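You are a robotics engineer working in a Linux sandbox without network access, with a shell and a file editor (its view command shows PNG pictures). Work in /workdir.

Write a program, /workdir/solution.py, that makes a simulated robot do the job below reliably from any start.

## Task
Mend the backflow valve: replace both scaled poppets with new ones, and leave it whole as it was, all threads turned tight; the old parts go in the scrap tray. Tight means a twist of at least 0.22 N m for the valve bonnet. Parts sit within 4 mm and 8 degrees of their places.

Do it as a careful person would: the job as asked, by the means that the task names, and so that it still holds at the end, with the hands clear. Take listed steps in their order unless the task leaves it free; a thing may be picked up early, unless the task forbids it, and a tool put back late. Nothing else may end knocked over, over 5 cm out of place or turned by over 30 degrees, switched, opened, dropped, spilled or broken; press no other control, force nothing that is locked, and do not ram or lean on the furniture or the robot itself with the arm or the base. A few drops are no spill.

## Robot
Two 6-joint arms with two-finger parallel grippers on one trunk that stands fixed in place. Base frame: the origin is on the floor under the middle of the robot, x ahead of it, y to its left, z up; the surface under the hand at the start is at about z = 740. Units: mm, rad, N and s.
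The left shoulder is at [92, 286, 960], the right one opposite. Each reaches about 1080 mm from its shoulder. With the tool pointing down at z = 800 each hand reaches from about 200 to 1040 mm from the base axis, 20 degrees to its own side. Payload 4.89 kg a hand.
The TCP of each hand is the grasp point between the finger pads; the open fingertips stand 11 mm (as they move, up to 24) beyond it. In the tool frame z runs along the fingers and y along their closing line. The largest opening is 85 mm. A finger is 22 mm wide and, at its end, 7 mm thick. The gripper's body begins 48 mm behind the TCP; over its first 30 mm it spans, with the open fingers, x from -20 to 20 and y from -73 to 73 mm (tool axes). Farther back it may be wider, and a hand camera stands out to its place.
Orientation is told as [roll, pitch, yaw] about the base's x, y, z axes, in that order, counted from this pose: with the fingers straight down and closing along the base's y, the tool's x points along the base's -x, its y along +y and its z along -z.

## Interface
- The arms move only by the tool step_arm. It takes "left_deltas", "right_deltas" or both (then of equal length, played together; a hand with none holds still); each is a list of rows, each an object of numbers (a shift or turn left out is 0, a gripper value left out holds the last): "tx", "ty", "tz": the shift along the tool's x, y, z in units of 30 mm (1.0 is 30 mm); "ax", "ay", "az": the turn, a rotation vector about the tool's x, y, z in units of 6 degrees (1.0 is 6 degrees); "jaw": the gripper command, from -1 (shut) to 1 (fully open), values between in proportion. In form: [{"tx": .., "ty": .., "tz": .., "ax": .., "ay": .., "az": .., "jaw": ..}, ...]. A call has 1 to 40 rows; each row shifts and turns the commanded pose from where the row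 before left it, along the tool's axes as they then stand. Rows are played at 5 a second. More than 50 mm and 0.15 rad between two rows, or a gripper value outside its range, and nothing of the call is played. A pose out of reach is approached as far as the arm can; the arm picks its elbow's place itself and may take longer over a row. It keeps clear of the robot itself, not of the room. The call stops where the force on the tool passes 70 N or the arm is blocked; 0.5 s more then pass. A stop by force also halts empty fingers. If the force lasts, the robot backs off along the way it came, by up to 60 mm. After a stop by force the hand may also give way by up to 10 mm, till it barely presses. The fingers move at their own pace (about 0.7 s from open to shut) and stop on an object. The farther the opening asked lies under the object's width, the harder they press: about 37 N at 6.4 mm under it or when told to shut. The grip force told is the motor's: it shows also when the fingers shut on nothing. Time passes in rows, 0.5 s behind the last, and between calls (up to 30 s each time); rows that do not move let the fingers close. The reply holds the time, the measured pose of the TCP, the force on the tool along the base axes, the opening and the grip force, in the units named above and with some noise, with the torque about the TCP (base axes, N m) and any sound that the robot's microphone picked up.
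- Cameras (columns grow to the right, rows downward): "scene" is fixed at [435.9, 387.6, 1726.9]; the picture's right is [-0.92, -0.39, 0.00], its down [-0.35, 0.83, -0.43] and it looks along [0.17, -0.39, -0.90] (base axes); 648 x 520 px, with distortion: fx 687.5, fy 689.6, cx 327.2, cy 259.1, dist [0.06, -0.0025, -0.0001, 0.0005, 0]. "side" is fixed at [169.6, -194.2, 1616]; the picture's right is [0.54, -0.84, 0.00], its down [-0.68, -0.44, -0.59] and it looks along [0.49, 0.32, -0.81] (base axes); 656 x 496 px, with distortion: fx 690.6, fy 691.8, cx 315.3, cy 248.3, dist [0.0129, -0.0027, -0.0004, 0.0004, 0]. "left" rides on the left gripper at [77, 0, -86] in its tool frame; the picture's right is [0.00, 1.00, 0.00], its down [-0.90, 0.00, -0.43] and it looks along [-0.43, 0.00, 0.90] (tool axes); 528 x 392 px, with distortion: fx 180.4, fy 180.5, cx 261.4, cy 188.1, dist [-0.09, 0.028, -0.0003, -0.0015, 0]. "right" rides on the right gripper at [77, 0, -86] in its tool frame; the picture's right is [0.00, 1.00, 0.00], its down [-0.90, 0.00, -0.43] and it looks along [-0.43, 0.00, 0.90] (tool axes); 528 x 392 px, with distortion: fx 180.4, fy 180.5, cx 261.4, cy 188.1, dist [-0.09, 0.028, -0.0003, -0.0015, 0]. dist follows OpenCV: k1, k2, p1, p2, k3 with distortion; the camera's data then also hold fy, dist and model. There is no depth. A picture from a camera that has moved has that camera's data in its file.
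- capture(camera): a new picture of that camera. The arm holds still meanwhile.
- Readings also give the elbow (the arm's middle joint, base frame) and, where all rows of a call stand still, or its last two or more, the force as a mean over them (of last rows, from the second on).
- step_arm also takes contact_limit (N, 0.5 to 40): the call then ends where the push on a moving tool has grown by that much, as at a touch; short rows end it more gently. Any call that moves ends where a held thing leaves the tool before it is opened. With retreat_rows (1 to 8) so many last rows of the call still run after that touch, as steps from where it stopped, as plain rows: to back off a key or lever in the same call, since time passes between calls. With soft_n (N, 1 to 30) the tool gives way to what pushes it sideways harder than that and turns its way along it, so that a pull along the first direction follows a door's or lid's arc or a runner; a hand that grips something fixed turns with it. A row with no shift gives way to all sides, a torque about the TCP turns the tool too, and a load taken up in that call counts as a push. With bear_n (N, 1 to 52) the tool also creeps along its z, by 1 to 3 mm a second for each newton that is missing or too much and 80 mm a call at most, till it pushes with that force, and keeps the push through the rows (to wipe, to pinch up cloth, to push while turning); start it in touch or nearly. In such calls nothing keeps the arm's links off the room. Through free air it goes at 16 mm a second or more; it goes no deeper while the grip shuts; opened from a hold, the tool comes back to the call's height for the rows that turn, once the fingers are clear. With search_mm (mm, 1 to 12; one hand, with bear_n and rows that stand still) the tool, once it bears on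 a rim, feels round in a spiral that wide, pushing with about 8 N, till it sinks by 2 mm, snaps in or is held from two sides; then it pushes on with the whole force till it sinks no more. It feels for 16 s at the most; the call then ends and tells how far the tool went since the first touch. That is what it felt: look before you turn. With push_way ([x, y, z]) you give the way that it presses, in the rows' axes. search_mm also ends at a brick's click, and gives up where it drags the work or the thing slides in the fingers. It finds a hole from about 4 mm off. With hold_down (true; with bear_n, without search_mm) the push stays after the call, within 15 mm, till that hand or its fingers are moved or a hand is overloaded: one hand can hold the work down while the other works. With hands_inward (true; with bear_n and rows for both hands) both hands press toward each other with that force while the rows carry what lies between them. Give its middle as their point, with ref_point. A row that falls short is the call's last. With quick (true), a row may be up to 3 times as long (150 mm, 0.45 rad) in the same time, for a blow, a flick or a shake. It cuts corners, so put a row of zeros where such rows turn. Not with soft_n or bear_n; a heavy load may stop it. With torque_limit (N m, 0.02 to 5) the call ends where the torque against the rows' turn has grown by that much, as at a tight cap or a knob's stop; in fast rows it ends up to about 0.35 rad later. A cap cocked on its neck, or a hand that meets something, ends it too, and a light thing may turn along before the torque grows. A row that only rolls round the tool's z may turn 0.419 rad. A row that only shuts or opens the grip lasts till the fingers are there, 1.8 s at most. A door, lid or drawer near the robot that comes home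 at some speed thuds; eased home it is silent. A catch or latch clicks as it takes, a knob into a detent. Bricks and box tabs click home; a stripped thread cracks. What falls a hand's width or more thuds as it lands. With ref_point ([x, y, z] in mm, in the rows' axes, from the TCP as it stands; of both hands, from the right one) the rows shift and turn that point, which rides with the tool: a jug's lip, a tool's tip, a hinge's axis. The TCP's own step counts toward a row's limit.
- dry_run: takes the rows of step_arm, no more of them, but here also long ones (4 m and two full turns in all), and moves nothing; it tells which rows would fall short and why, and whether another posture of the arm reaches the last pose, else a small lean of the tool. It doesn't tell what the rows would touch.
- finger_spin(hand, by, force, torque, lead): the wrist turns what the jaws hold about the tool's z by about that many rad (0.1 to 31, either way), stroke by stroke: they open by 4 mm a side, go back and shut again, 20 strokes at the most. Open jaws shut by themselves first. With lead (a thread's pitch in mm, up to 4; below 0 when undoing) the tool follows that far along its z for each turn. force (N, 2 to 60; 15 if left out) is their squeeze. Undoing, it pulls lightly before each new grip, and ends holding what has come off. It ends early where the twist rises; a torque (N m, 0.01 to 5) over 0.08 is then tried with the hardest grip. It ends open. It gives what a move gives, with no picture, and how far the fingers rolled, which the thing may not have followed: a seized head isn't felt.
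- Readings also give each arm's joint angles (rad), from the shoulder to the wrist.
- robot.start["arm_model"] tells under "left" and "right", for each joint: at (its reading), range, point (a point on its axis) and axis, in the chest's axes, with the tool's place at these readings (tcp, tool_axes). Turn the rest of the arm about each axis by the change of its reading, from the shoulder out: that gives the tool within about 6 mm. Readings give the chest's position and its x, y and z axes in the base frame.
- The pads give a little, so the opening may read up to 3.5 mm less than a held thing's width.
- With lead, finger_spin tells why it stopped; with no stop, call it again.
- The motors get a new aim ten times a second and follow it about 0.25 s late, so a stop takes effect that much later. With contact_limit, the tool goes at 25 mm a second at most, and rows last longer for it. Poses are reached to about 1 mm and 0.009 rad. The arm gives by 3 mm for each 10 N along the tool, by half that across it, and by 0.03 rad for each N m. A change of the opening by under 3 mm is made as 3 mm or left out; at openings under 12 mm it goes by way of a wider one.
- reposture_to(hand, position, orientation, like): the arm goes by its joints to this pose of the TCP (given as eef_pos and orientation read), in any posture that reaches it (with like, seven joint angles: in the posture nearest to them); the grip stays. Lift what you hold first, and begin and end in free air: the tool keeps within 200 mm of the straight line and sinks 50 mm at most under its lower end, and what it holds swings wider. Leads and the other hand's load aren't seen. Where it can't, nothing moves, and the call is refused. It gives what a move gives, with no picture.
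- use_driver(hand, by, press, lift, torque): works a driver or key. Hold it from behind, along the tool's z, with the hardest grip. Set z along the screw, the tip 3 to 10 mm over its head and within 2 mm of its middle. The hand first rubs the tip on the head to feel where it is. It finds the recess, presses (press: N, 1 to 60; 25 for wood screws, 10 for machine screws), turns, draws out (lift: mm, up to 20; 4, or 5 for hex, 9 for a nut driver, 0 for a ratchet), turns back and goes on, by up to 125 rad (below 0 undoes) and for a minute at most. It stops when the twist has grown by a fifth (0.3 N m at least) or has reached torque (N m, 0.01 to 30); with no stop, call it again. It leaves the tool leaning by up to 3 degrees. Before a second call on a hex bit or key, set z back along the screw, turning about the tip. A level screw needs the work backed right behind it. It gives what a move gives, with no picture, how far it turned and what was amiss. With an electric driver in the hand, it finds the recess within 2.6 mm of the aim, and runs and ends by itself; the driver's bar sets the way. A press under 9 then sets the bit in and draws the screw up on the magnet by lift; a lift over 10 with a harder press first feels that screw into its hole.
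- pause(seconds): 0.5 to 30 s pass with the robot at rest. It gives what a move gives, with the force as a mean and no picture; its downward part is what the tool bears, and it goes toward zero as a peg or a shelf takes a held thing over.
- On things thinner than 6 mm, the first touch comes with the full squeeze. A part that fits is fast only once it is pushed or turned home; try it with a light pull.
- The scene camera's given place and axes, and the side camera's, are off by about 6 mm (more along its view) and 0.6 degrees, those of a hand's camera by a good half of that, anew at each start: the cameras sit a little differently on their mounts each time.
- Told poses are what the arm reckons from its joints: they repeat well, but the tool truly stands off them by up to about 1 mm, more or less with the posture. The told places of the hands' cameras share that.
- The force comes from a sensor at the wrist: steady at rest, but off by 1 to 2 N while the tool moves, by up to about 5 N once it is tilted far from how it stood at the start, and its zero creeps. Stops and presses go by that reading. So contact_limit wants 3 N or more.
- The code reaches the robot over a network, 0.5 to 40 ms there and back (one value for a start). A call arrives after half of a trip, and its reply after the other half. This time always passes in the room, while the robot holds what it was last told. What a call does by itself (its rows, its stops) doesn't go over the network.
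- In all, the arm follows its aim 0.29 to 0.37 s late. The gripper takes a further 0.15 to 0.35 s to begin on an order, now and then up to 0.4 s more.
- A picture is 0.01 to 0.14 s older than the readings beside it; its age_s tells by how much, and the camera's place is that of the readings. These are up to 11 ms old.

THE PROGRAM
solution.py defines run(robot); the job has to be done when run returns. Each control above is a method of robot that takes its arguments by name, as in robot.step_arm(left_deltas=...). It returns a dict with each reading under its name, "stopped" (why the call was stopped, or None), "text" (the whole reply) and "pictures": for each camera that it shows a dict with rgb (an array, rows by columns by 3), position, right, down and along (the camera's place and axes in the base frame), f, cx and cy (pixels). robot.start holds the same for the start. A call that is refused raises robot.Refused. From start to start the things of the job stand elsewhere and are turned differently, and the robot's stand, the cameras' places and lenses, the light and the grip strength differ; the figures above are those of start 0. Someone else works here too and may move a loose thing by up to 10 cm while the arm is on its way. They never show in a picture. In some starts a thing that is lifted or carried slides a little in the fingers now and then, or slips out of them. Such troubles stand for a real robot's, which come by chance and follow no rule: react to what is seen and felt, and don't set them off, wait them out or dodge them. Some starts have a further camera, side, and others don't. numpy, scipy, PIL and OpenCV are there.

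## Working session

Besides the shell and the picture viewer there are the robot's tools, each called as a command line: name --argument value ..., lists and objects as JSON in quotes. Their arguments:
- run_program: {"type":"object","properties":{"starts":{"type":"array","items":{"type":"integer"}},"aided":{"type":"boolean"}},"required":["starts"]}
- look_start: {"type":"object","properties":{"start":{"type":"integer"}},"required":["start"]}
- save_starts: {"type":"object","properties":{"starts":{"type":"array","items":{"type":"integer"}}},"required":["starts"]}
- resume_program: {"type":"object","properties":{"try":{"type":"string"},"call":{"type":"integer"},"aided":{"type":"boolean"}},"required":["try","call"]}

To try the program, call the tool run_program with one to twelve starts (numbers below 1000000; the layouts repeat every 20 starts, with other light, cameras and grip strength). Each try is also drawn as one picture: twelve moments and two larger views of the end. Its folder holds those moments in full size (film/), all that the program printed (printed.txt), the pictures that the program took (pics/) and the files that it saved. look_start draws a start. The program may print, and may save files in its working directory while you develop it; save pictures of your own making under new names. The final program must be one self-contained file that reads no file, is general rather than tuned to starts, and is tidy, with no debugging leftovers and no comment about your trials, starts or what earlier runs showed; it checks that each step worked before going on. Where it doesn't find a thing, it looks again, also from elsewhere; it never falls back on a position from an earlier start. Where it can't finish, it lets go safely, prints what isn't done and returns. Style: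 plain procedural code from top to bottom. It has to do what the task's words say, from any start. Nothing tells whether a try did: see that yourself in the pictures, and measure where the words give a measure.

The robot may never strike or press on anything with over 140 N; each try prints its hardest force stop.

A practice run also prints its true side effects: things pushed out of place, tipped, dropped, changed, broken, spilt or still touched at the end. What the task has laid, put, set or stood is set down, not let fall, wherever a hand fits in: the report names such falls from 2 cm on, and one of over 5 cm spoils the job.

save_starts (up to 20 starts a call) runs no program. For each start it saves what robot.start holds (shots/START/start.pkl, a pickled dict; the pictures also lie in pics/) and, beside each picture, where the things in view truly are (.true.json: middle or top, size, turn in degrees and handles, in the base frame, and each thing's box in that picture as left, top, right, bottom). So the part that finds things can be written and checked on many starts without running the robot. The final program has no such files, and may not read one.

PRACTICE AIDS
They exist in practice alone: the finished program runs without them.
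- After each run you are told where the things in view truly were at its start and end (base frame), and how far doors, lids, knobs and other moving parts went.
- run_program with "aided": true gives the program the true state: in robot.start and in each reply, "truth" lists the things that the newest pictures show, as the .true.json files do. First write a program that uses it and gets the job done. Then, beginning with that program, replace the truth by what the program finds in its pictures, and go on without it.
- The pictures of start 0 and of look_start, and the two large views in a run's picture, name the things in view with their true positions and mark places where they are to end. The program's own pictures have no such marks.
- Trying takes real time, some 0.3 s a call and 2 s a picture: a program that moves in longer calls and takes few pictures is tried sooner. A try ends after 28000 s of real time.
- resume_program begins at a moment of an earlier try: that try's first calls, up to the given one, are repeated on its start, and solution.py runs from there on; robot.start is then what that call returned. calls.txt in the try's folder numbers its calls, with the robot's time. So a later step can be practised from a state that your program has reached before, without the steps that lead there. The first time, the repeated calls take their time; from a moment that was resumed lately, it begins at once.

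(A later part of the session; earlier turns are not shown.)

```bash
cd /workdir && wc -l tmp/main.py && sed -n 1,420p tmp/main.py
```

```text
1263 tmp/main.py
"""Mend the backflow valve: open both chambers, scrap the scaled poppets, fit new ones, close it tight.

Lengths are in mm, angles in rad. A part's pose q is [x, y, z of its foot, azimuth, tilt, spin].
"""
import cv2
import numpy as np
from scipy.ndimage import gaussian_filter1d
from scipy.optimize import least_squares
from scipy.spatial.transform import Rotation as Rot

TABLE = 740.0
CARRY = TABLE + 200             # a held part clears the valve
HIGH = TABLE + 310              # the fingers clear the leaflet
SIDE = {'left': 1, 'right': -1}
REST = {'left': (430, 390), 'right': (430, -480)}       # a wall runs along the table's left edge
CELL = 4.0
MAP_X, MAP_Y = np.meshgrid(np.arange(100, 1100, CELL), np.arange(-750, 750, CELL), indexing='ij')
TIPS = 24.0                     # the shut fingertips stand so far beyond the TCP
FLAT = np.pi / 3                # from one flat of the bonnet's hexagon to the next
LEAN = 0.96                     # the hand can lean so far and still take a lying part
PITCH = 2.0
SPACING = 78.0                  # between the chambers
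TIGHT = 0.33                    # N m, well over the 0.22 asked for

# Colours as ranges of log(red / green) and log(blue / green), counted from the mat's.
BRASS = (0.05, 1.1, -2.0, -0.12)
WHITE = (0.07, 0.4, -0.06, 0.36)
BROWN = (0.28, 0.85, -0.4, 0.05)
BLUE = (-2.0, 0.15, 0.3, 3.0)
RED = (0.8, 3.0, -0.3, 0.4)

S = {}


class Trouble(Exception):
    """A step went wrong in a way that another attempt may mend."""


class Unfinished(Exception):
    """The job cannot go on."""


def solid(sides, *rings):
    """Corners of a convex solid about z, from its rings (radius, height)."""
    a = np.arange(sides) * 2 * np.pi / sides
    return np.vstack([np.c_[r * np.cos(a), r * np.sin(a), np.full(sides, z)] for r, z in rings])


CAP = [solid(6, (21.0, 58))]
STEM = [solid(16, (6, 50), (6, 66))]
POPPET = [solid(24, (16, 6), (16, 8)), solid(16, (6.1, 8), (6.1, 66.5))]

# hold: TCP over the foot; width: between the pads; seat, entry: the foot's height over the table
# when the part is home and just before it goes in; lying: its tilt and its grasp place on its side.
KINDS = {
    'bonnet': dict(shape=[solid(24, (26.3, 0), (26.3, 14)), solid(6, (22.5, 14), (22.5, 55.4), (21.1, 56.9))],
                   colour=BRASS, height=58, hold=50, width=39, opening=56, seat=68, entry=132, lying=(1.70, 38)),
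    'retainer': dict(shape=[solid(24, (13.3, 0), (13.3, 12))],
                     colour=BLUE, height=12, hold=25, width=26.5, opening=45, seat=92, entry=128, lying=(1.57, 6)),
    'spring': dict(shape=[solid(16, (9.6, 1.5), (9.6, 37.2))],
                   colour=WHITE, height=40, hold=48, width=20.4, opening=40, seat=52, entry=128, lying=(1.57, 24)),
    'old poppet': dict(shape=POPPET,
                       colour=BROWN, height=68, hold=66, width=12, opening=35, seat=44, entry=92, lying=(1.73, 42)),
    'new poppet': dict(shape=POPPET,
                       colour=WHITE, height=68, hold=66, width=12, opening=35, seat=44, entry=92, lying=(1.73, 42)),
}


# ---------------------------------------------------------------- moving the arms

def wrap(angle, period=2 * np.pi):
    return (angle + period / 2) % period - period / 2


def down(yaw=0.0, lean=0.0):
    """Fingers down and turned by yaw; a positive lean raises the camera's side."""
    return Rot.from_euler('yz', [lean, yaw]).as_matrix() @ np.diag([-1.0, 1.0, -1.0])


def pose(hand):
    now = S['now']
    return np.array(now[hand + '_eef_pos'], float), Rot.from_euler('xyz', now[hand + '_orientation']).as_matrix() @ down()


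def yaw_of(hand):
    """The hand's yaw, counted through the wrist's whole range."""
    joints = S['now'][hand + '_joint angles']
    rough = SIDE[hand] * (joints[6] - joints[0])
    return rough + wrap(S['now'][hand + '_orientation'][2] - rough)


def wrist_room(hand):
    """How far the wrist can still yaw, either way."""
    turned = SIDE[hand] * S['now'][hand + '_joint angles'][6]
    return -3.0 - turned, 3.0 - turned


def row(shift, turn):
    return dict(zip(('tx', 'ty', 'tz', 'ax', 'ay', 'az'), map(float, np.r_[shift / 30, turn / np.radians(6)])))


def play(hand, rows, p1, R1, follow=0.0, **options):
    """Run rows that end at p1, R1; keep track of the commanded pose and of what the hand holds."""
    p0 = S['aim'][hand][0]
    for first in range(0, len(rows), 40):
        S['now'] = S['robot'].step_arm(**{hand + '_deltas': rows[first:first + 40]}, **options)
        if S['now']['stopped']:
            break
    stopped = S['now']['stopped'] or ''
    p, R = pose(hand)
    skew = Rot.from_matrix(R @ R1.T).as_rotvec()
    S['wanted'][hand] = R1
    if stopped and 'contact_limit' in options and 'line' in stopped:
        way = (p1 - p0) / np.linalg.norm(p1 - p0)
        S['aim'][hand] = p0 + way * ((p - p0) @ way), R1
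    elif stopped or np.linalg.norm(p - p1) > 4 or np.linalg.norm(skew) > 0.03:
        S['aim'][hand] = p, R
    else:
        S['aim'][hand] = p1 + follow * (p - p1), Rot.from_rotvec(0.6 * follow * skew).as_matrix() @ R1
    held = S['held']
    if held and held['hand'] == hand and ('left the tool' in stopped or S['now'][hand + '_grip_width'] < held['width'] - 9):
        lose(hand)
    if stopped and not options:
        raise Trouble('the arm was stopped: ' + stopped)
    return bool(stopped)


def lose(hand):
    part, S['held'] = S['held']['part'], None
    xy = pose(hand)[0][:2]
    part['in valve'] = np.linalg.norm(xy - S['chambers'][part['chamber']]) < 70
    part['dropped'] = at_cells(grow(S['plate'], 15), xy[None])[0]
    part['q'] = upright(xy)
    S['now'] = S['robot'].pause(seconds=3)
    raise Trouble('the %s slipped out of the fingers' % part['kind'])


def move(hand, p1, R1=None, opening=None, touch=None):
    """Go straight to a pose; with touch, go gently and tell whether something was met."""
    p0, R0 = S['aim'][hand]
    p1 = np.array(p1, float)
    R1 = S['wanted'][hand] if R1 is None else R1
    turn = Rot.from_matrix(R0.T @ R1).as_rotvec()
    length = np.linalg.norm(p1 - p0)
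    n = max(1, int(np.ceil(max(length / (min(0.7 * touch, 4) if touch else 45), np.linalg.norm(turn) / 0.14))))
    s = np.linspace(0, 1, n + 1)
    if length / n > 10:
        s = np.r_[s[:-1], 1 - 0.3 / n, 1 - 0.05 / n, 1]
    rows = [row((R0 @ Rot.from_rotvec(turn * a).as_matrix()).T @ (p1 - p0) * (b - a), turn * (b - a))
            for a, b in zip(s, s[1:])]
    if opening is not None:
        rows[0]['jaw'] = opening / 42.5 - 1
    if touch:
        return play(hand, rows, p1, R1, contact_limit=touch)
    return play(hand, rows, p1, R1, follow=0.25)


def twist(hand, angle, rise=0.0, per_row=0.41, **options):
    """Yaw the upright hand about its own axis."""
    p, R = S['aim'][hand]
    n = max(1, int(np.ceil(abs(angle) / per_row)))
    rows = [row(np.array([0, 0, -rise / n]), np.array([0, 0, -angle / n]))] * n
    yaw = Rot.from_matrix(R @ down()).as_euler('xyz')[2] + angle
    stopped = play(hand, rows, p + [0, 0, rise], Rot.from_euler('z', angle).as_matrix() @ R, **options)
    S['wanted'][hand] = down(yaw_of(hand) if stopped else yaw)
    return stopped


def jaws(hand, opening):
    S['now'] = S['robot'].step_arm(**{hand + '_deltas': [{'jaw': opening / 42.5 - 1}]})
    return S['now'][hand + '_grip_width']


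def rise(hand, z=CARRY):
    """Go straight up, then set the hand upright."""
    p = S['aim'][hand][0]
    if p[2] < z - 3:
        move(hand, [p[0], p[1], z])
    if S['wanted'][hand][2, 2] > -0.99:
        move(hand, S['aim'][hand][0], down(yaw_of(hand)))


def travel(hand, xy, z=CARRY, yaw=0.0, opening=None):
    """Bring the upright hand to a place, over everything on the way, with the other hand at rest.

    Parts are carried along the valve's front, not along its open chambers.
    """
    if S['working'] not in (None, hand):
        rest(S['working'])
    S['working'] = hand
    xy = np.array([xy[0], min(xy[1], S['leftmost'])])
    start = S['aim'][hand][0][:2]
    path = np.linspace(start, xy, 40)
    level = HIGH if at_cells(grow(heights() > 200, 10), path).any() else CARRY
    rise(hand, level)
    if S['held'] and at_cells(S['plate'], path).any() and np.linalg.norm(xy - start) > 30:
        front = MAP_X[S['plate']].min() - 30
        for x, y in (start, xy):
            if x > front:
                move(hand, [front, y, level])
    if abs(yaw - yaw_of(hand)) > 0.7:
        twist(hand, np.clip(yaw - yaw_of(hand), *wrist_room(hand)))
    move(hand, [*xy, max(z, level)], down(yaw), opening)
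    if z < level:
        move(hand, [*xy, z], down(yaw))


def rest(hand):
    rise(hand)
    if abs(yaw_of(hand)) > 0.7:
        twist(hand, -yaw_of(hand))
    p = S['aim'][hand][0]
    move(hand, [p[0] - 20, p[1], max(p[2], TABLE + 260)], down())
    move(hand, [*REST[hand], HIGH], down())
    S['working'] = None


def hand_for(xy):
    """The left hand, unless the place is far to the right."""
    return 'left' if xy[1] > -200 and (xy[1] > 0 or np.hypot(xy[0] - 92, xy[1] - 286) < 790) else 'right'


def in_reach(hand, *poses):
    p0, R0 = S['aim'][hand]
    rows = []
    for p, R in poses:
        rows.append(row(R0.T @ (np.array(p) - p0), Rot.from_matrix(R0.T @ R).as_rotvec()))
        p0, R0 = np.array(p), R
    return 'every row is in reach' in S['robot'].dry_run(**{hand + '_deltas': rows})['text']


# ---------------------------------------------------------------- pictures and the map of the table

def remount(view, m):
    """Shift the camera by m[:3] and turn it by m[3:] / 500, both in its own axes."""
    return dict(view, at=view['at'] + view['axes'] @ m[:3], axes=view['axes'] @ Rot.from_rotvec(m[3:] / 500).as_matrix())


def project(view, points):
    d = (points - view['at']) @ view['axes'] @ view['K'].T
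    return np.clip(d[..., :2] / np.maximum(d[..., 2:], 1), -3000, 3000)


def ground(view, pixels, z):
    """Where the rays of these pixels meet the level z."""
    pixels = np.asarray(pixels, float)
    d = np.concatenate([pixels, np.ones(pixels.shape[:-1] + (1,))], -1) @ np.linalg.inv(view['K']).T @ view['axes'].T
    return view['at'] + d * (z - view['at'][2]) / np.minimum(d[..., 2:], -1e-3)


def from_above(view, image, z=TABLE, x=MAP_X, y=MAP_Y):
    """The image laid onto the level z."""
    u = project(view, np.stack([x, y, np.full(x.shape, z)], -1)).astype(np.float32)
    return cv2.remap(image.astype(np.float32), u[..., 0], u[..., 1], cv2.INTER_LINEAR)


def silhouette(view, solids):
    mask = np.zeros(view['rgb'].shape[:2], np.uint8)
    for points in solids:
        cv2.fillConvexPoly(mask, cv2.convexHull(np.round(project(view, points) * 8).astype(np.int32)), 1, shift=3)
    return mask > 0


def grow(mask, pixels):
    return cv2.dilate(mask.astype(np.uint8), np.ones((2 * pixels + 1,) * 2)) > 0


def coloured(view, colour):
    red, blue = view['tint'][..., 0], view['tint'][..., 1]
    return (red > colour[0]) & (red < colour[1]) & (blue > colour[2]) & (blue < colour[3]) & view['seen'] & ~view['mat']


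def add_colours(view):
    """Add each pixel's tint, counted from the mat's, and tell the mat from the things on it."""
    rgb = cv2.GaussianBlur(view['rgb'], (0, 0), 0.6)
    logs = np.log(rgb + 4)
    tint = logs[..., [0, 2]] - logs[..., [1]]
    glare = rgb > 246
    green = (tint.sum(2) < -0.25) & (tint.max(2) < 0.03) & (rgb[..., 1] > 50) & ~glare[..., 1]
    if green.mean() < 0.003:
        raise Trouble('the %s camera does not see the mat' % view['camera'])
    tint -= np.median(tint[green], axis=0)
    glaring_mat = glare[..., 1] & ~glare[..., 0] & ~glare[..., 2] & (np.abs(tint[..., 0] - tint[..., 1]) < 0.12)
    tint[glare.any(2) & (rgb.min(2) > 200)] = np.mean(WHITE[:2]), np.mean(WHITE[2:])
    tint[glaring_mat] = 0
    mat = np.median(rgb[green], axis=0)
    shade = (view['rgb'] @ mat / (mat @ mat))[..., None] * mat
    view.update(tint=tint, mat=(np.linalg.norm(tint, axis=2) < 0.11) & (rgb[..., 1] > 36),
                ink=2 * (view['rgb'] - 0.6 * shade))    # for edges: shadows count for less than colours


def past_fingers(view):
    """The pixels of a hand's camera that neither its fingers nor what they hold cover."""
    hand = view['camera']
    p, R = pose(hand)
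    gap = S['now'][hand + '_grip_width'] / 2 - 3
    tips, left, right, palm = project(view, p + np.array([[11, 0, 24], [-11, -gap, 24], [-11, gap, 24], [-11, 0, 0]]) @ R.T).astype(int)
    seen = np.zeros(view['mat'].shape, bool)
    seen[:tips[1] - 8] = seen[:palm[1], left[0]:right[0]] = True
    if S['held'] and S['held']['hand'] == hand:
        seen &= ~grow(silhouette(view, [S['held']['points'] @ R.T + p]), 8)
    return seen


def look(camera):
    """Take a picture, straighten it, and bring the map up to date."""
    picture = S['robot'].capture(camera=camera)['pictures'][camera]
    K = np.array([[picture['f'], 0, picture['cx']], [0, picture.get('fy', picture['f']), picture['cy']], [0, 0, 1]])
    rgb = cv2.undistort(np.ascontiguousarray(picture['rgb']), K, np.array(picture.get('dist', np.zeros(5)), float))
    view = dict(camera=camera, rgb=rgb.astype(np.float32), K=K, at=np.array(picture['position'], float),
                axes=np.array([picture['right'], picture['down'], picture['along']], float).T)
    view = remount(view, S['mount'].get(camera, np.zeros(6)))
    add_colours(view)
    view['seen'] = past_fingers(view) if camera in SIDE else ~grow(rgb.max(2) == 0, 1)
    if camera in SIDE or not S['mapped']:
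        reach = np.hypot(MAP_X - view['at'][0], MAP_Y - view['at'][1]) < 1.3 * (view['at'][2] - TABLE)
        cells = reach & (from_above(view, view['seen']) > 0.99)
        S['busy'][cells] = from_above(view, cv2.medianBlur(view['mat'].astype(np.uint8), 3))[cells] < 0.5
    return view


def at_cells(image, points):
    i = np.clip(np.round((points[:, 0] - MAP_X[0, 0]) / CELL).astype(int), 0, MAP_X.shape[0] - 1)
    j = np.clip(np.round((points[:, 1] - MAP_Y[0, 0]) / CELL).astype(int), 0, MAP_X.shape[1] - 1)
    return image[i, j]


def heights():
    """How high things may stand on each cell of the map."""
    return np.maximum(S['busy'] * np.where(S['large'], 270, 70), S['necks'] * 122)


def shows(view, mask, centre, radius):
    """The share of a level disc's visible area that the mask covers."""
    disc = silhouette(view, [solid(24, (radius, 0)) + centre]) & view['seen']
    return mask[disc].mean() if disc.sum() > 10 else 0.0


def blobs(view, colour, hidden, gap=1):
    """Patches of a colour that stand on the mat or in the tray; pictures on the leaflet do not."""
    mask = (coloured(view, colour) & ~hidden).astype(np.uint8)
    mask = cv2.morphologyEx(mask, cv2.MORPH_CLOSE, np.ones((2 * gap + 1,) * 2))
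    mask = cv2.morphologyEx(mask, cv2.MORPH_OPEN, np.ones((3, 3)))
    floor = view['mat'] | coloured(view, RED)
    count, labels, stats, _ = cv2.connectedComponentsWithStats(mask)
    for label in np.flatnonzero(stats[1:count, cv2.CC_STAT_AREA] >= 25) + 1:
        blob = np.zeros_like(mask)
        cv2.drawContours(blob, cv2.findContours((labels == label).astype(np.uint8), cv2.RETR_EXTERNAL,
                                                cv2.CHAIN_APPROX_SIMPLE)[0], -1, 1, -1)
        ring = grow(blob, 7) & ~grow(blob, 3) & view['seen'] & ~hidden
        if ring.any() and floor[ring].mean() > 0.45:
            yield blob > 0


# ---------------------------------------------------------------- finding the parts

def upright(xy, z=TABLE, yaw=0.0):
    return np.array([xy[0], xy[1], z, yaw, 0.0, 0.0])


def placed(points, q):
    return np.asarray(points) @ Rot.from_euler('ZYZ', q[3:]).as_matrix().T + q[:3]


def corners(kind):
    return np.vstack(KINDS[kind]['shape'] + [np.zeros((1, 3))])


def middle(kind, q):
    return placed([0, 0, KINDS[kind]['height'] / 2], q)[:2]


def outline(view, shape, q):
    """Points along the shape's outline in this view, in the part's axes, and their outward normals."""
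    pixels = [project(view, placed(points, q)).astype(np.float32) for points in shape]
    hulls = [cv2.convexHull(u, returnPoints=False)[:, 0] for u in pixels]
    spots, normals = [], []
    for k, (points, u, hull) in enumerate(zip(shape, pixels, hulls)):
        others = [pixels[j][hulls[j]] for j in range(len(shape)) if j != k]
        for a, b in zip(hull, np.roll(hull, -1)):
            side = u[b] - u[a]
            length = max(np.hypot(*side), 1e-6)
            n = max(1, int(length / 1.5))
            for s in (np.arange(n) + 0.5) / n:
                if all(cv2.pointPolygonTest(other, tuple(map(float, u[a] + s * side)), True) < -1 for other in others):
                    spots.append(points[a] + s * (points[b] - points[a]))
                    normals.append([side[1] / length, -side[0] / length])
    return np.array(spots), np.array(normals)


def edges(view, shape, q, reach, above):
    """For each outline point, the strongest edge nearby along its normal, and a weight for it."""
    points, normals = outline(view, shape, q)
    points, normals = points[points[:, 2] > above], normals[points[:, 2] > above]
    u = project(view, placed(points, q))
    t = np.arange(-reach - 2, reach + 2.01, 0.2)
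    lines = (u[:, None] + t[:, None] * normals[:, None]).astype(np.float32)
    profile = cv2.remap(view['ink'], lines[..., 0], lines[..., 1], cv2.INTER_CUBIC, borderMode=cv2.BORDER_REPLICATE)
    slope = 5 * np.linalg.norm(gaussian_filter1d(profile, 3, axis=1, order=1), axis=2)
    peaks = np.where((slope >= np.roll(slope, 1, 1)) & (slope > np.roll(slope, -1, 1)), slope, 0)
    best = np.argmax(peaks * np.exp(-0.5 * (t / reach) ** 2), axis=1)
    strength = peaks[np.arange(len(u)), best]
    return points, normals, u + t[best][:, None] * normals, np.where(strength > 5, np.minimum(strength / 20, 1), 0)


def refine(views, shape, q, free, above=-1.0, reaches=(4, 3, 2, 1.5)):
    """Fit the free entries of q to the edges; give q and the share of the outline that agrees."""
    q = np.array(q, float)
    start = q[free]
    for reach in reaches:
        found = [edges(view, shape, q, reach, above) for view in views]
        weights = np.concatenate([f[3] for f in found])

        def misfit(values):
            q[free] = values
            return np.concatenate([((project(view, placed(f[0], q)) - f[2]) * f[1]).sum(1) for view, f in zip(views, found)])

        errors = misfit(least_squares(lambda values: np.r_[misfit(values) * weights, 0.02 * (values - start)], q[free],
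                                      loss='cauchy', f_scale=max(reach / 4, 0.7), x_scale='jac', max_nfev=12).x)
    return q, float(((np.abs(errors) < 0.9) & (weights > 0)).mean())
```

```bash
cd /workdir && ls runs | tail -15 && ls runs/024_start218 && cat runs/024_start218/printed.txt && grep -n -i "home" runs/024_start218/log.txt | head
```

```text
022_start210
022_start211
023_start203
024_start212
024_start213
024_start214
024_start215
024_start216
024_start217
024_start218
024_start219
024_start220
024_start221
024_start222
024_start223
calls.txt
film
film.png
log.txt
pics
printed.txt
s001_survey.pkl
s002_survey.pkl
s003_survey.pkl
s004_calibrate.pkl
s005_calibrate.pkl
s006_calibrate.pkl
s007_calibrate.pkl
s008_calibrate.pkl
s009_calibrate.pkl
s010_see_cap.pkl
s011_see_cap.pkl
s012_see_cap.pkl
s013_see_cap.pkl
s014_valve_views.pkl
s015_valve_views.pkl
s016_locate.pkl
s017_locate.pkl
s018_calibrate.pkl
s019_calibrate.pkl
s020_calibrate.pkl
s021_calibrate.pkl
s022_calibrate.pkl
s023_calibrate.pkl
s024_locate.pkl
s025_see_cap.pkl
s026_put_on_table.pkl
s027_put_on_table.pkl
s028_see_cap.pkl
s029_put_on_table.pkl
s030_put_on_table.pkl
s031_put_on_table.pkl
s032_put_on_table.pkl
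s033_put_on_table.pkl
s034_put_on_table.pkl
s035_put_on_table.pkl
s036_put_on_table.pkl
s037_put_on_table.pkl
s038_put_on_table.pkl
s039_put_in_tray.pkl
s040_put_in_tray.pkl
s041_put_in_tray.pkl
s042_put_in_tray.pkl
s043_put_in_tray.pkl
s044_put_in_tray.pkl
s045_put_in_tray.pkl
s046_locate.pkl
s047_take_from_table.pkl
s048_take_from_table.pkl
s049_put_in_valve.pkl
s050_locate.pkl
s051_take_from_table.pkl
s052_take_from_table.pkl
s053_put_on_table.pkl
s054_put_on_table.pkl
s055_locate.pkl
s056_take_from_table.pkl
s057_take_from_table.pkl
s058_put_in_valve.pkl
s059_locate.pkl
s060_take_from_table.pkl
s061_take_from_table.pkl
s062_put_in_valve.pkl
s063_locate.pkl
s064_take_from_table.pkl
s065_take_from_table.pkl
s066_put_in_valve.pkl
s067_locate.pkl
s068_take_from_table.pkl
s069_take_from_table.pkl
s070_put_in_valve.pkl
s071_locate.pkl
s072_take_from_table.pkl
s073_take_from_table.pkl
s074_put_in_valve.pkl
s075_locate.pkl
s076_take_from_table.pkl
s077_take_from_table.pkl
s078_locate.pkl
s079_take_from_table.pkl
s080_take_from_table.pkl
s081_see_cap.pkl
s082_locate.pkl
s083_take_from_table.pkl
s084_take_from_table.pkl
s085_see_cap.pkl
solution.py
the new poppet did not go home
the bonnet slipped out of the fingers
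bonnet 1 is tight at 0.57 N m
bonnet 2 is tight at 0.58 N m
the valve is mended
clock 835.5 cpu 13 pics 85
374:PRINT the new poppet did not go home
```

```bash
cd /workdir && sed -n 420,850p tmp/main.py
```

```text
    return q, float(((np.abs(errors) < 0.9) & (weights > 0)).mean())


def free_entries(kind, q):
    if q[4] == 0 or q[4] == np.pi:
        return [0, 1, 3] if kind == 'bonnet' else [0, 1]
    return [0, 1, 3, 5] if kind == 'bonnet' else [0, 1, 3]


def centre_of(mask):
    moments = cv2.moments(mask.astype(np.uint8))
    return np.array([moments['m10'], moments['m01']]) / max(moments['m00'], 1)


def lay_over(view, kind, blob, visible, angles):
    """Rest a part with these angles on the table under the blob; give its overlap with it and its pose."""
    q = np.r_[0.0, 0.0, 0.0, angles]
    q[2] = TABLE - placed(corners(kind), q)[:, 2].min()
    level = placed([0, 0, KINDS[kind]['height'] / 2], q)[2]
    target = ground(view, centre_of(blob), level)[:2]
    q[:2] = target - middle(kind, q)
    for step in range(3):
        whole = silhouette(view, [placed(points, q) for points in KINDS[kind]['shape']])
        mask = whole & visible
        if mask.sum() <= 0.35 * whole.sum():
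            return 0.0, q
        if step < 2:
            q[:2] += target - ground(view, centre_of(mask), level)[:2]
    return (mask & blob).sum() / (mask | blob).sum(), q


def explain(view, kind, blob, visible):
    """The pose, standing or fallen, in which a part of this kind best matches the blob, and how well."""
    spec = KINDS[kind]
    turns = np.arange(6) * np.pi / 6 - np.pi / 2
    hexagon = (0, FLAT / 3, -FLAT / 3) if kind == 'bonnet' else (0,)
    attitudes = [[(a, 0, 0) for a in hexagon], [(a, spec['lying'][0], FLAT / 2) for a in turns]]
    if len(spec['shape']) > 1:
        attitudes.append([(a + np.pi, spec['lying'][0], FLAT / 2) for a in turns])
    if kind == 'bonnet':
        attitudes.append([(a, np.pi, 0) for a in hexagon])
    choices = [(0.0, None)]
    for angles in attitudes:
        overlap, q = max((lay_over(view, kind, blob, visible, a) for a in angles), key=lambda r: r[0])
        if overlap > 0.4:
            q, fit = refine([view], spec['shape'], q, free_entries(kind, q))
            mask = silhouette(view, [placed(points, q) for points in spec['shape']]) & visible
            overlap = (mask & blob).sum() / (mask | blob).sum()
            if overlap > 0.45:
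                choices.append((overlap + fit + 0.05 * (q[4] == 0), q))
    return max(choices, key=lambda c: c[0])


def solids_of(part):
    return [placed(points, part['q']) for points in KINDS[part['kind']]['shape']]


def find(view, kind, known=()):
    """The poses of all parts of a kind that this view shows on the table, apart from the known solids."""
    colour = KINDS[kind]['colour']
    rivals = [other for other in KINDS if other != kind and KINDS[other]['colour'] == colour]
    hidden = grow(silhouette(view, [*S['valve'], *known]), 1 if view['camera'] in SIDE else 6)
    visible = view['seen'] & ~hidden
    poses = []
    for blob in blobs(view, colour, hidden):
        overlap, q = lay_over(view, kind, blob, visible, (0, 0, 0))
        if overlap > 0.2 and 210 < q[0] < 990 and -620 < q[1] < S['leftmost']:
            score, q = explain(view, kind, blob, visible)
            if score > 1.05 and all(explain(view, other, blob, visible)[0] < score + 0.1 for other in rivals):
                poses.append(q)
    return poses


def sighting(view, part):
    """The part's pose in this view: the nearest of its kind that is not known to be another part."""
    kind = part['kind']
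    others = [p for p in S['parts'] if p is not part and not p['in valve'] and KINDS[p['kind']]['colour'] == KINDS[kind]['colour']]
    for known in ([], [points for other in others for points in solids_of(other)]):      # two may look like one
        choices = []
        for q in find(view, kind, known):
            distance = np.linalg.norm(middle(kind, q) - middle(kind, part['q']))
            if all(np.linalg.norm(middle(kind, q) - middle(p['kind'], p['q'])) > min(25, distance) for p in others):
                choices.append((distance, q))
        if choices:
            return min(choices, key=lambda c: c[0])[1]
    return None


def viewpoints(xy, hand=None):
    """Views in search of a thing last seen at xy: from close by, from higher up, then all over the table."""
    for z in (CARRY, HIGH):
        travel(hand or hand_for(xy), xy, z)
        yield look(S['working'])
    rest(S['working'])
    for camera in S['fixed cameras']:
        yield look(camera)
    places = [(x, y) for x in (400, 580, 760) for y in (-480, -240, 0, 240, 480)]
    for place in sorted(places, key=lambda p: (hand_for(p) != hand_for(xy), np.linalg.norm(np.subtract(p, xy)))):
        if hand in (None, hand_for(place)):
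            travel(hand_for(place), place, TABLE + 260)
            yield look(S['working'])


def locate(part):
    """Find the part on the table and end with a hand above it; give that hand's view, or None."""
    kind = part['kind']
    for view in viewpoints(middle(kind, part['q'])):
        q = sighting(view, part)
        if q is None:
            continue
        xy = middle(kind, q)
        hand = hand_for(xy)
        if hand not in S['mount']:
            calibrate(hand)
        if view['camera'] != hand or np.linalg.norm(pose(hand)[0] - [*xy, CARRY]) > 20:
            travel(hand, xy)
            view = look(hand)
            q = sighting(view, part)
        if q is not None:
            part['q'] = q
            return view
    return None


def find_valve(view):
    """The valve's middle and the direction of its pipe, or None."""
    best = None
    for blob in blobs(view, BRASS, np.zeros_like(view['seen']), gap=7):
        points = ground(view, np.argwhere(blob)[:, ::-1], TABLE + 45)[:, :2]
        centre = points.mean(0)
        axes = np.linalg.eigh(np.cov(points.T))[1].T[::-1]
        spread = (points - centre) @ axes.T
        length, width = np.ptp(spread, axis=0)
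        if 270 < length < 400 and 55 < width < 150 and (best is None or length > best[0]):
            centre = centre + axes[0] * (spread[:, 0].min() + spread[:, 0].max()) / 2
            best = length, centre, axes[0] * np.sign(axes[0, 1])
    return best and best[1:]


def set_valve(centre, along):
    """Note where the valve is: boxes round its plate, its pipe and its chambers."""
    across = np.array([along[1], -along[0]])
    boxes = (138, 54, 10), (172, 26, 65), (52, 58, 50), (66, 27, 120)
    S['valve'] = [np.array([[*(centre + a * length * along + b * width * across), TABLE + z]
                            for a in (-1, 1) for b in (-1, 1) for z in (0, top)]) for length, width, top in boxes]
    offset = np.stack([MAP_X, MAP_Y], -1) - centre
    u, v = np.abs(offset @ along), offset @ across
    S['valve tops'] = np.max([10 * ((u < 138) & (np.abs(v) < 54)), 65 * ((u < 172) & (np.abs(v) < 22)),
                              50 * ((u < 48) & (v > -56) & (v < 0)), 120 * (np.hypot(u - SPACING / 2, v) < 28)], axis=0)
    S['necks'] = (u < 72) & (np.abs(v) < 33)
    S['plate'] = (u < 180) & (np.abs(v) < 62)


def find_tray(view):
    """The middle of the tray's red and the best place on it for a poppet, or None."""
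    red = from_above(view, coloured(view, RED), TABLE + 25) > 0.5
    room = CELL * cv2.distanceTransform(cv2.medianBlur(red.astype(np.uint8), 3), cv2.DIST_L2, 5)
    if room.max() < 30:
        return None
    best = np.unravel_index(np.argmax(np.minimum(room, 46) - 0.02 * MAP_Y * (room > 0) - 99 * (room < 30)), room.shape)
    return np.array([MAP_X[room > 20].mean(), MAP_Y[room > 20].mean()]), np.array([MAP_X[best], MAP_Y[best]])


def close_views(xy, yaws):
    """Views of a chamber with the left hand at each of these yaws."""
    views = []
    for yaw in yaws:
        travel('left', xy + 25 * np.array([np.cos(yaw), np.sin(yaw)]), TABLE + 170, yaw, opening=85)
        views.append(look('left'))
    return views


def valve_views():
    """Views of the valve's near and far side, always from the same two poses."""
    views = []
    for yaw in (0, -2.9):
        travel('left', np.mean(S['chambers'], axis=0), yaw=yaw, opening=85)
        views.append(look('left'))
    return views


def fallen_on_valve(view, before, kind):
    """The largest patch of this kind's colour that has appeared on the valve's plate, or None."""
    now, then = (cv2.GaussianBlur(np.log(v['rgb'] + 12), (0, 0), 0.7) for v in (view, before))
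    now -= np.median(now - then, axis=(0, 1))
    change = now - np.clip(now, cv2.erode(then, np.ones((3, 3))), cv2.dilate(then, np.ones((3, 3))))
    changed = (change.max(2) > 0.4) | (change.min(2) < -0.6) | (np.ptp(change, axis=2) > 0.2)     # more than a shadow
    new, old = (cv2.blur(np.abs(grey - cv2.GaussianBlur(grey, (0, 0), 1.5)), (3, 3)) for grey in (now.mean(2), then.mean(2)))
    changed |= new > cv2.dilate(old, np.ones((3, 3))) + 0.03        # or a spring's coils
    columns = silhouette(view, [solid(16, (28, 58), (28, 72), (24, 128)) + [*xy, TABLE] for xy in S['chambers']])
    mask = (changed & coloured(view, KINDS[kind]['colour']) & ~grow(columns, 1)).astype(np.uint8)
    mask = cv2.morphologyEx(cv2.morphologyEx(mask, cv2.MORPH_CLOSE, np.ones((5, 5))), cv2.MORPH_OPEN, np.ones((3, 3)))
    count, labels = cv2.connectedComponents(grow(mask, 2).astype(np.uint8))
    patches = [(labels == label) & (mask > 0) for label in range(1, count)]
    plate, least = grow(silhouette(view, S['valve'][:1]), 2), 0.1 * KINDS[kind]['width'] * KINDS[kind]['height'] + 30
    return max((patch for patch in patches if patch.sum() > least and (patch & plate).any() and
                (patch & ~silhouette(view, S['valve'][1:2])).sum() > 0.4 * patch.sum()), key=np.sum, default=None)


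def see_cap(xy, level, yaws, spread=0):
    """The pose of the upright bonnet that sits at this level within spread of xy."""
    views = close_views(xy, yaws)
    shifts = np.arange(-spread, spread + 1, 8)
    starts = [upright(xy + [dx, dy], level, yaw) for dx in shifts for dy in shifts for yaw in (0, FLAT / 3, -FLAT / 3)]
    free = [0, 1, 3] if spread else [3]
    q = max((refine(views, CAP, q, free, reaches=(6, 3)) for q in starts), key=lambda r: r[1])[0]
    q, fit = refine(views, CAP, q, [0, 1, 3])
    if fit < 0.55:
        raise Trouble('the hexagon of the bonnet is not seen')
    return q


# ---------------------------------------------------------------- getting ready

def match_marks(views, centre, reach):
    """Pairs of pixels at which two views show the same mark on the mat."""
    x, y = np.meshgrid(centre[0] + np.arange(-240, 241.0), centre[1] + np.arange(-280, 281.0), indexing='ij')
    maps, clear, pairs = [], [], []
    for view in views:
        grey = from_above(view, np.log(view['rgb'].sum(2) + 10), TABLE, x, y)
        maps.append(cv2.GaussianBlur(grey, (0, 0), 1.2) - cv2.GaussianBlur(grey, (0, 0), 4))
        mat = from_above(view, cv2.medianBlur(view['mat'].astype(np.uint8), 5), TABLE, x, y)
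        clear.append(np.pad(cv2.erode(mat, np.ones((41, 41)))[32:-32, 32:-32] > 0.5, 32))
    for a in range(len(views)):
        for b in range(a + 1, len(views)):
            marks = cv2.goodFeaturesToTrack(maps[a], 40, 0.02, 15, mask=(clear[a] & clear[b]).astype(np.uint8), blockSize=9)
            for j, i in [] if marks is None else marks[:, 0].astype(int):
                k = 14 + reach
                score = cv2.matchTemplate(maps[b][i - k:i + k + 1, j - k:j + k + 1],
                                          maps[a][i - 14:i + 15, j - 14:j + 15], cv2.TM_CCOEFF_NORMED)
                peak = np.unravel_index(score.argmax(), score.shape)
                if score.max() > 0.7 and 0 < min(peak) and max(peak) < 2 * reach:
                    cuts = score[peak[0] - 1:peak[0] + 2, peak[1]], score[peak[0], peak[1] - 1:peak[1] + 2]
                    shift = [n - reach + (c[0] - c[2]) / (2 * (c[0] - 2 * c[1] + c[2]) - 1e-9) for n, c in zip(peak, cuts)]
                    mark = np.array([x[i, j], y[i, j], TABLE])
                    pairs.append((a, b, *project(views[a], mark), *project(views[b], mark + [*shift, 0])))
    return np.array(pairs).reshape(-1, 6)


def calibrate(hand):
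    """Find how the hand's camera really sits: the marks on the mat must coincide in all its views."""
    for centre in ((450, 170 * SIDE[hand]), (430, 330 * SIDE[hand]), (480, 30 * SIDE[hand])):
        views = []
        for dx, dy, z, yaw in ((30, 0, 270, 0), (20, -70, 150, 0), (20, 70, 150, 0), (0, 0, 150, 1.57),
                               (0, 0, 150, -1.57), (90, 0, 150, 0)):
            place = [centre[0] + dx, centre[1] + dy]
            if not views:
                travel(hand, place, TABLE + z, opening=85)
            elif abs(yaw - yaw_of(hand)) > 0.7:
                twist(hand, yaw - yaw_of(hand))
            move(hand, [*place, TABLE + z], down(yaw))
            views.append(look(hand))
        mount = np.zeros(6)
        for reach in (16, 3):
            pairs = match_marks([remount(view, mount) for view in views], centre, reach)

            def gaps(m):
                gap = np.zeros((len(pairs), 3))
                for k, view in enumerate(remount(view, m) for view in views):
                    gap[pairs[:, 0] == k] += ground(view, pairs[pairs[:, 0] == k, 2:4], TABLE)
                    gap[pairs[:, 1] == k] -= ground(view, pairs[pairs[:, 1] == k, 4:6], TABLE)
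                return np.r_[gap[:, :2].ravel(), m / 10]

            mount = least_squares(gaps, mount, loss='soft_l1', f_scale=0.5).x
        if len(pairs) >= 40 and np.median(np.abs(gaps(mount))) < 0.5:
            S['mount'][hand] = mount
            return
    raise Unfinished('the %s camera could not be calibrated' % hand)


def survey():
    """With the arms aside, map the table and find the valve and the tray."""
    for hand in SIDE:
        rest(hand)
    scene = look('scene')
    S['mapped'] = True
    look('left')
    bare = cv2.erode((~S['busy']).astype(np.uint8), np.ones((9, 9))) > 0
    S['leftmost'] = MAP_Y[bare].max(initial=0) - 140      # keeps the forearm off the wall
    valve = tray = None
    for view in [scene] if find_valve(scene) and find_tray(scene) else viewpoints(np.array([600.0, 0.0])):
        valve, tray = valve or find_valve(view), tray or find_tray(view)
        if valve and tray:
            break
    else:
        raise Unfinished('the valve or the scrap tray was not found')
    set_valve(*valve)
    S['tray'] = tray[0]
    things = ~scene['mat'] & scene['seen'] & ~grow(coloured(scene, RED), 5) & ~grow(silhouette(scene, S['valve']), 10)
    things = cv2.morphologyEx((from_above(scene, things) > 0.5).astype(np.uint8), cv2.MORPH_OPEN, np.ones((15, 15)))
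    S['large'] = grow(things, 3)
    return scene, valve


def measure_chambers(centre, along):
    """Find the chambers by their bonnets; in views from opposite sides the camera's errors cancel."""
    level = TABLE + KINDS['bonnet']['seat'] - 3 * PITCH
    for attempt in range(3):
        try:
            yaws = np.array([0.5, -0.5]) * np.pi + 0.4 * attempt
            first = see_cap(centre - SPACING / 2 * along, level, yaws, 24 + 8 * attempt)[:2]
            second = see_cap(first + SPACING * along, level, yaws[::-1], 8)[:2]
        except Trouble as trouble:
            print(trouble)
            continue
        if abs(np.linalg.norm(second - first) - SPACING) < 1.5:
            S['chambers'] = [first, second]
            set_valve((first + second) / 2, (second - first) / SPACING)
            return
    raise Unfinished('the bonnets were not found')


# ---------------------------------------------------------------- taking and setting down

def crowding(p, R, opening, tops):
    """How many points of the hand, in this pose, may meet something on the table."""
    fingers = [(x, side * (opening / 2 + y), z) for side in (-1, 1) for x in (-11, 0, 11)
               for y, z in ((1, 21), (8, 21), (14, 0), (22, -25), (32, -50))]
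    palm = [(x, y * (63 + opening / 8), z) for x in (-20, 20) for y in np.linspace(-1, 1, 11) for z in (-48, -64, -80)]
    camera = [(x, y, z) for x in (60, 77, 95) for y in (-22, 0, 22) for z in (-72, -100)]
    wrist = solid(16, *[(38 - z / 13, z) for z in range(-90, -290, -20)])
    points = np.vstack([fingers, palm, camera, wrist]) @ R.T + p
    return int((points[:, 2] < TABLE + at_cells(tops, points) - 1).sum())


def heights_round(view, part):
    """The map without the part itself."""
    own = grow(silhouette(view, solids_of(part)), 2)
    return heights() * (from_above(view, own) < 0.5)


def grasp(hand, part, expected=None):
    """Shut the fingers on the part and note how it sits in them; only an upright part has an expected width."""
    p, R = pose(hand)
    width = jaws(hand, 0)
    if width < 5 or (expected and abs(width - expected) > 3):
        jaws(hand, KINDS[part['kind']]['opening'])
        raise Trouble('the fingers did not close on the %s' % part['kind'])
    points = (placed(corners(part['kind']), part['q']) - p) @ R
    points[:, 1] -= (points[:, 1].min() + points[:, 1].max()) / 2
    S['held'] = dict(hand=hand, part=part, width=width, points=points, upright=expected is not None)
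    part['dropped'] = False


def holding_pose(target, R):
    """The TCP's place that puts the held part's lowest point at the target's level, its middle over it."""
    points = S['held']['points'] @ R.T
    return np.array(target) - [*points[:, :2].mean(0), points[:, 2].min()]


def release(hand, q, in_valve=False):
    held, S['held'] = S['held'], None
    held['part'].update({'q': q, 'in valve': in_valve})
    jaws(hand, max(KINDS[held['part']['kind']]['opening'], held['width'] + 17))


def has_room(hand, p, R, opening, tops):
    """Whether the hand can come straight down to this pose without meeting anything."""
    if crowding(p, R, opening, tops) or crowding(p + [0, 0, 30], R, opening, tops):
        return False
    return R[2, 2] < -0.99 or in_reach(hand, ([*p[:2], CARRY], R), (p, R))


def free_spot(hand, R, later=None):
    """A bare place on the near side of the valve for the held part, with room for a later, leaning grasp too."""
    chamber = S['chambers'][S['held']['part']['chamber']]
    room = CELL * cv2.distanceTransform((~S['busy']).astype(np.uint8), cv2.DIST_L2, 5)
    tops = heights()
    wanted = chamber + [-150, 80 if hand == 'left' else -40]
    cost = np.hypot(MAP_X - wanted[0], MAP_Y - wanted[1]) + 12 * np.maximum(62 - room, 0)
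    cost[(room < 40) | (MAP_X < 350) | (MAP_X > chamber[0] - 60) | (MAP_Y < -170) |
         (MAP_Y > (S['leftmost'] - 30 if hand == 'left' else 130))] = np.inf
    opening = S['held']['width'] + 22
    for _ in range(150):
        best = np.unravel_index(np.argmin(cost), cost.shape)
        if np.isinf(cost[best]):
            break
        xy = np.array([MAP_X[best], MAP_Y[best]])
        if has_room(hand, holding_pose([*xy, TABLE + 3], R), R, opening, tops) and (later is None or has_room(
                hand, np.r_[xy, TABLE + 10] - 26 * later[:, 2], later, opening + 16, tops)):
            return xy
        cost[np.hypot(MAP_X - xy[0], MAP_Y - xy[1]) < 25] = np.inf
    raise Trouble('there is no free place on the table')


def put_on_table(hand, yaw=0.0, lean=0.0, later=None):
    """Set the held part down on a place that a fresh picture shows to be bare."""
    part, R = S['held']['part'], down(yaw, lean)
    for _ in range(4):
        xy = free_spot(hand, R, later)
        travel(hand, xy + 30 * np.array([np.cos(yaw), np.sin(yaw)]), yaw=yaw)
        view = look(hand)
        if shows(view, view['mat'], [*xy, TABLE], 38) > 0.97:
            break
    else:
        raise Trouble('the places on the table were taken')
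    p = holding_pose([*xy, TABLE], R)
    move(hand, [*p[:2], CARRY], R)
    move(hand, p + [0, 0, 22])
    move(hand, p - [0, 0, 12], touch=4)
    release(hand, upright(xy))
    move(hand, S['aim'][hand][0] - 45 * R[:, 2])
    rise(hand)
    q = sighting(look(hand), part)
    if q is not None:
        part['q'] = q
    return True


def reach_down(hand, p, opening):
    """Lower the open fingers round a fallen part, as far as they go; tell by how much they stay too high."""
    if move(hand, p, touch=5):
        move(hand, S['aim'][hand][0] + [0, 0, 2 + 13 * (opening / 85) ** 2])        # shutting lengthens the fingers
    return S['aim'][hand][0][2] - p[2]


def try_lifting(hand, part):
    """Shut the fingers, and make sure with a light pull that they hold something loose."""
    grasp(hand, part)
    if np.linalg.norm(S['now'][hand + '_contact_force']) > 25 or move(hand, S['aim'][hand][0] + [0, 0, 16], touch=12):
        release(hand, part['q'])
        raise Trouble('what the fingers hold does not lift')


def take_fallen(hand, part, view, may_lean):
    """Take a part that lies on its side or head, if possible with the hand leaning to its top; give yaw and lean."""
    q, spec = part['q'], KINDS[part['kind']]
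    tops = heights_round(view, part)
    inverted = q[4] == np.pi
    point = placed([0, 0, 9 if inverted else spec['lying'][1]], q)
    opening = 70 if inverted else spec['width'] + 22
```

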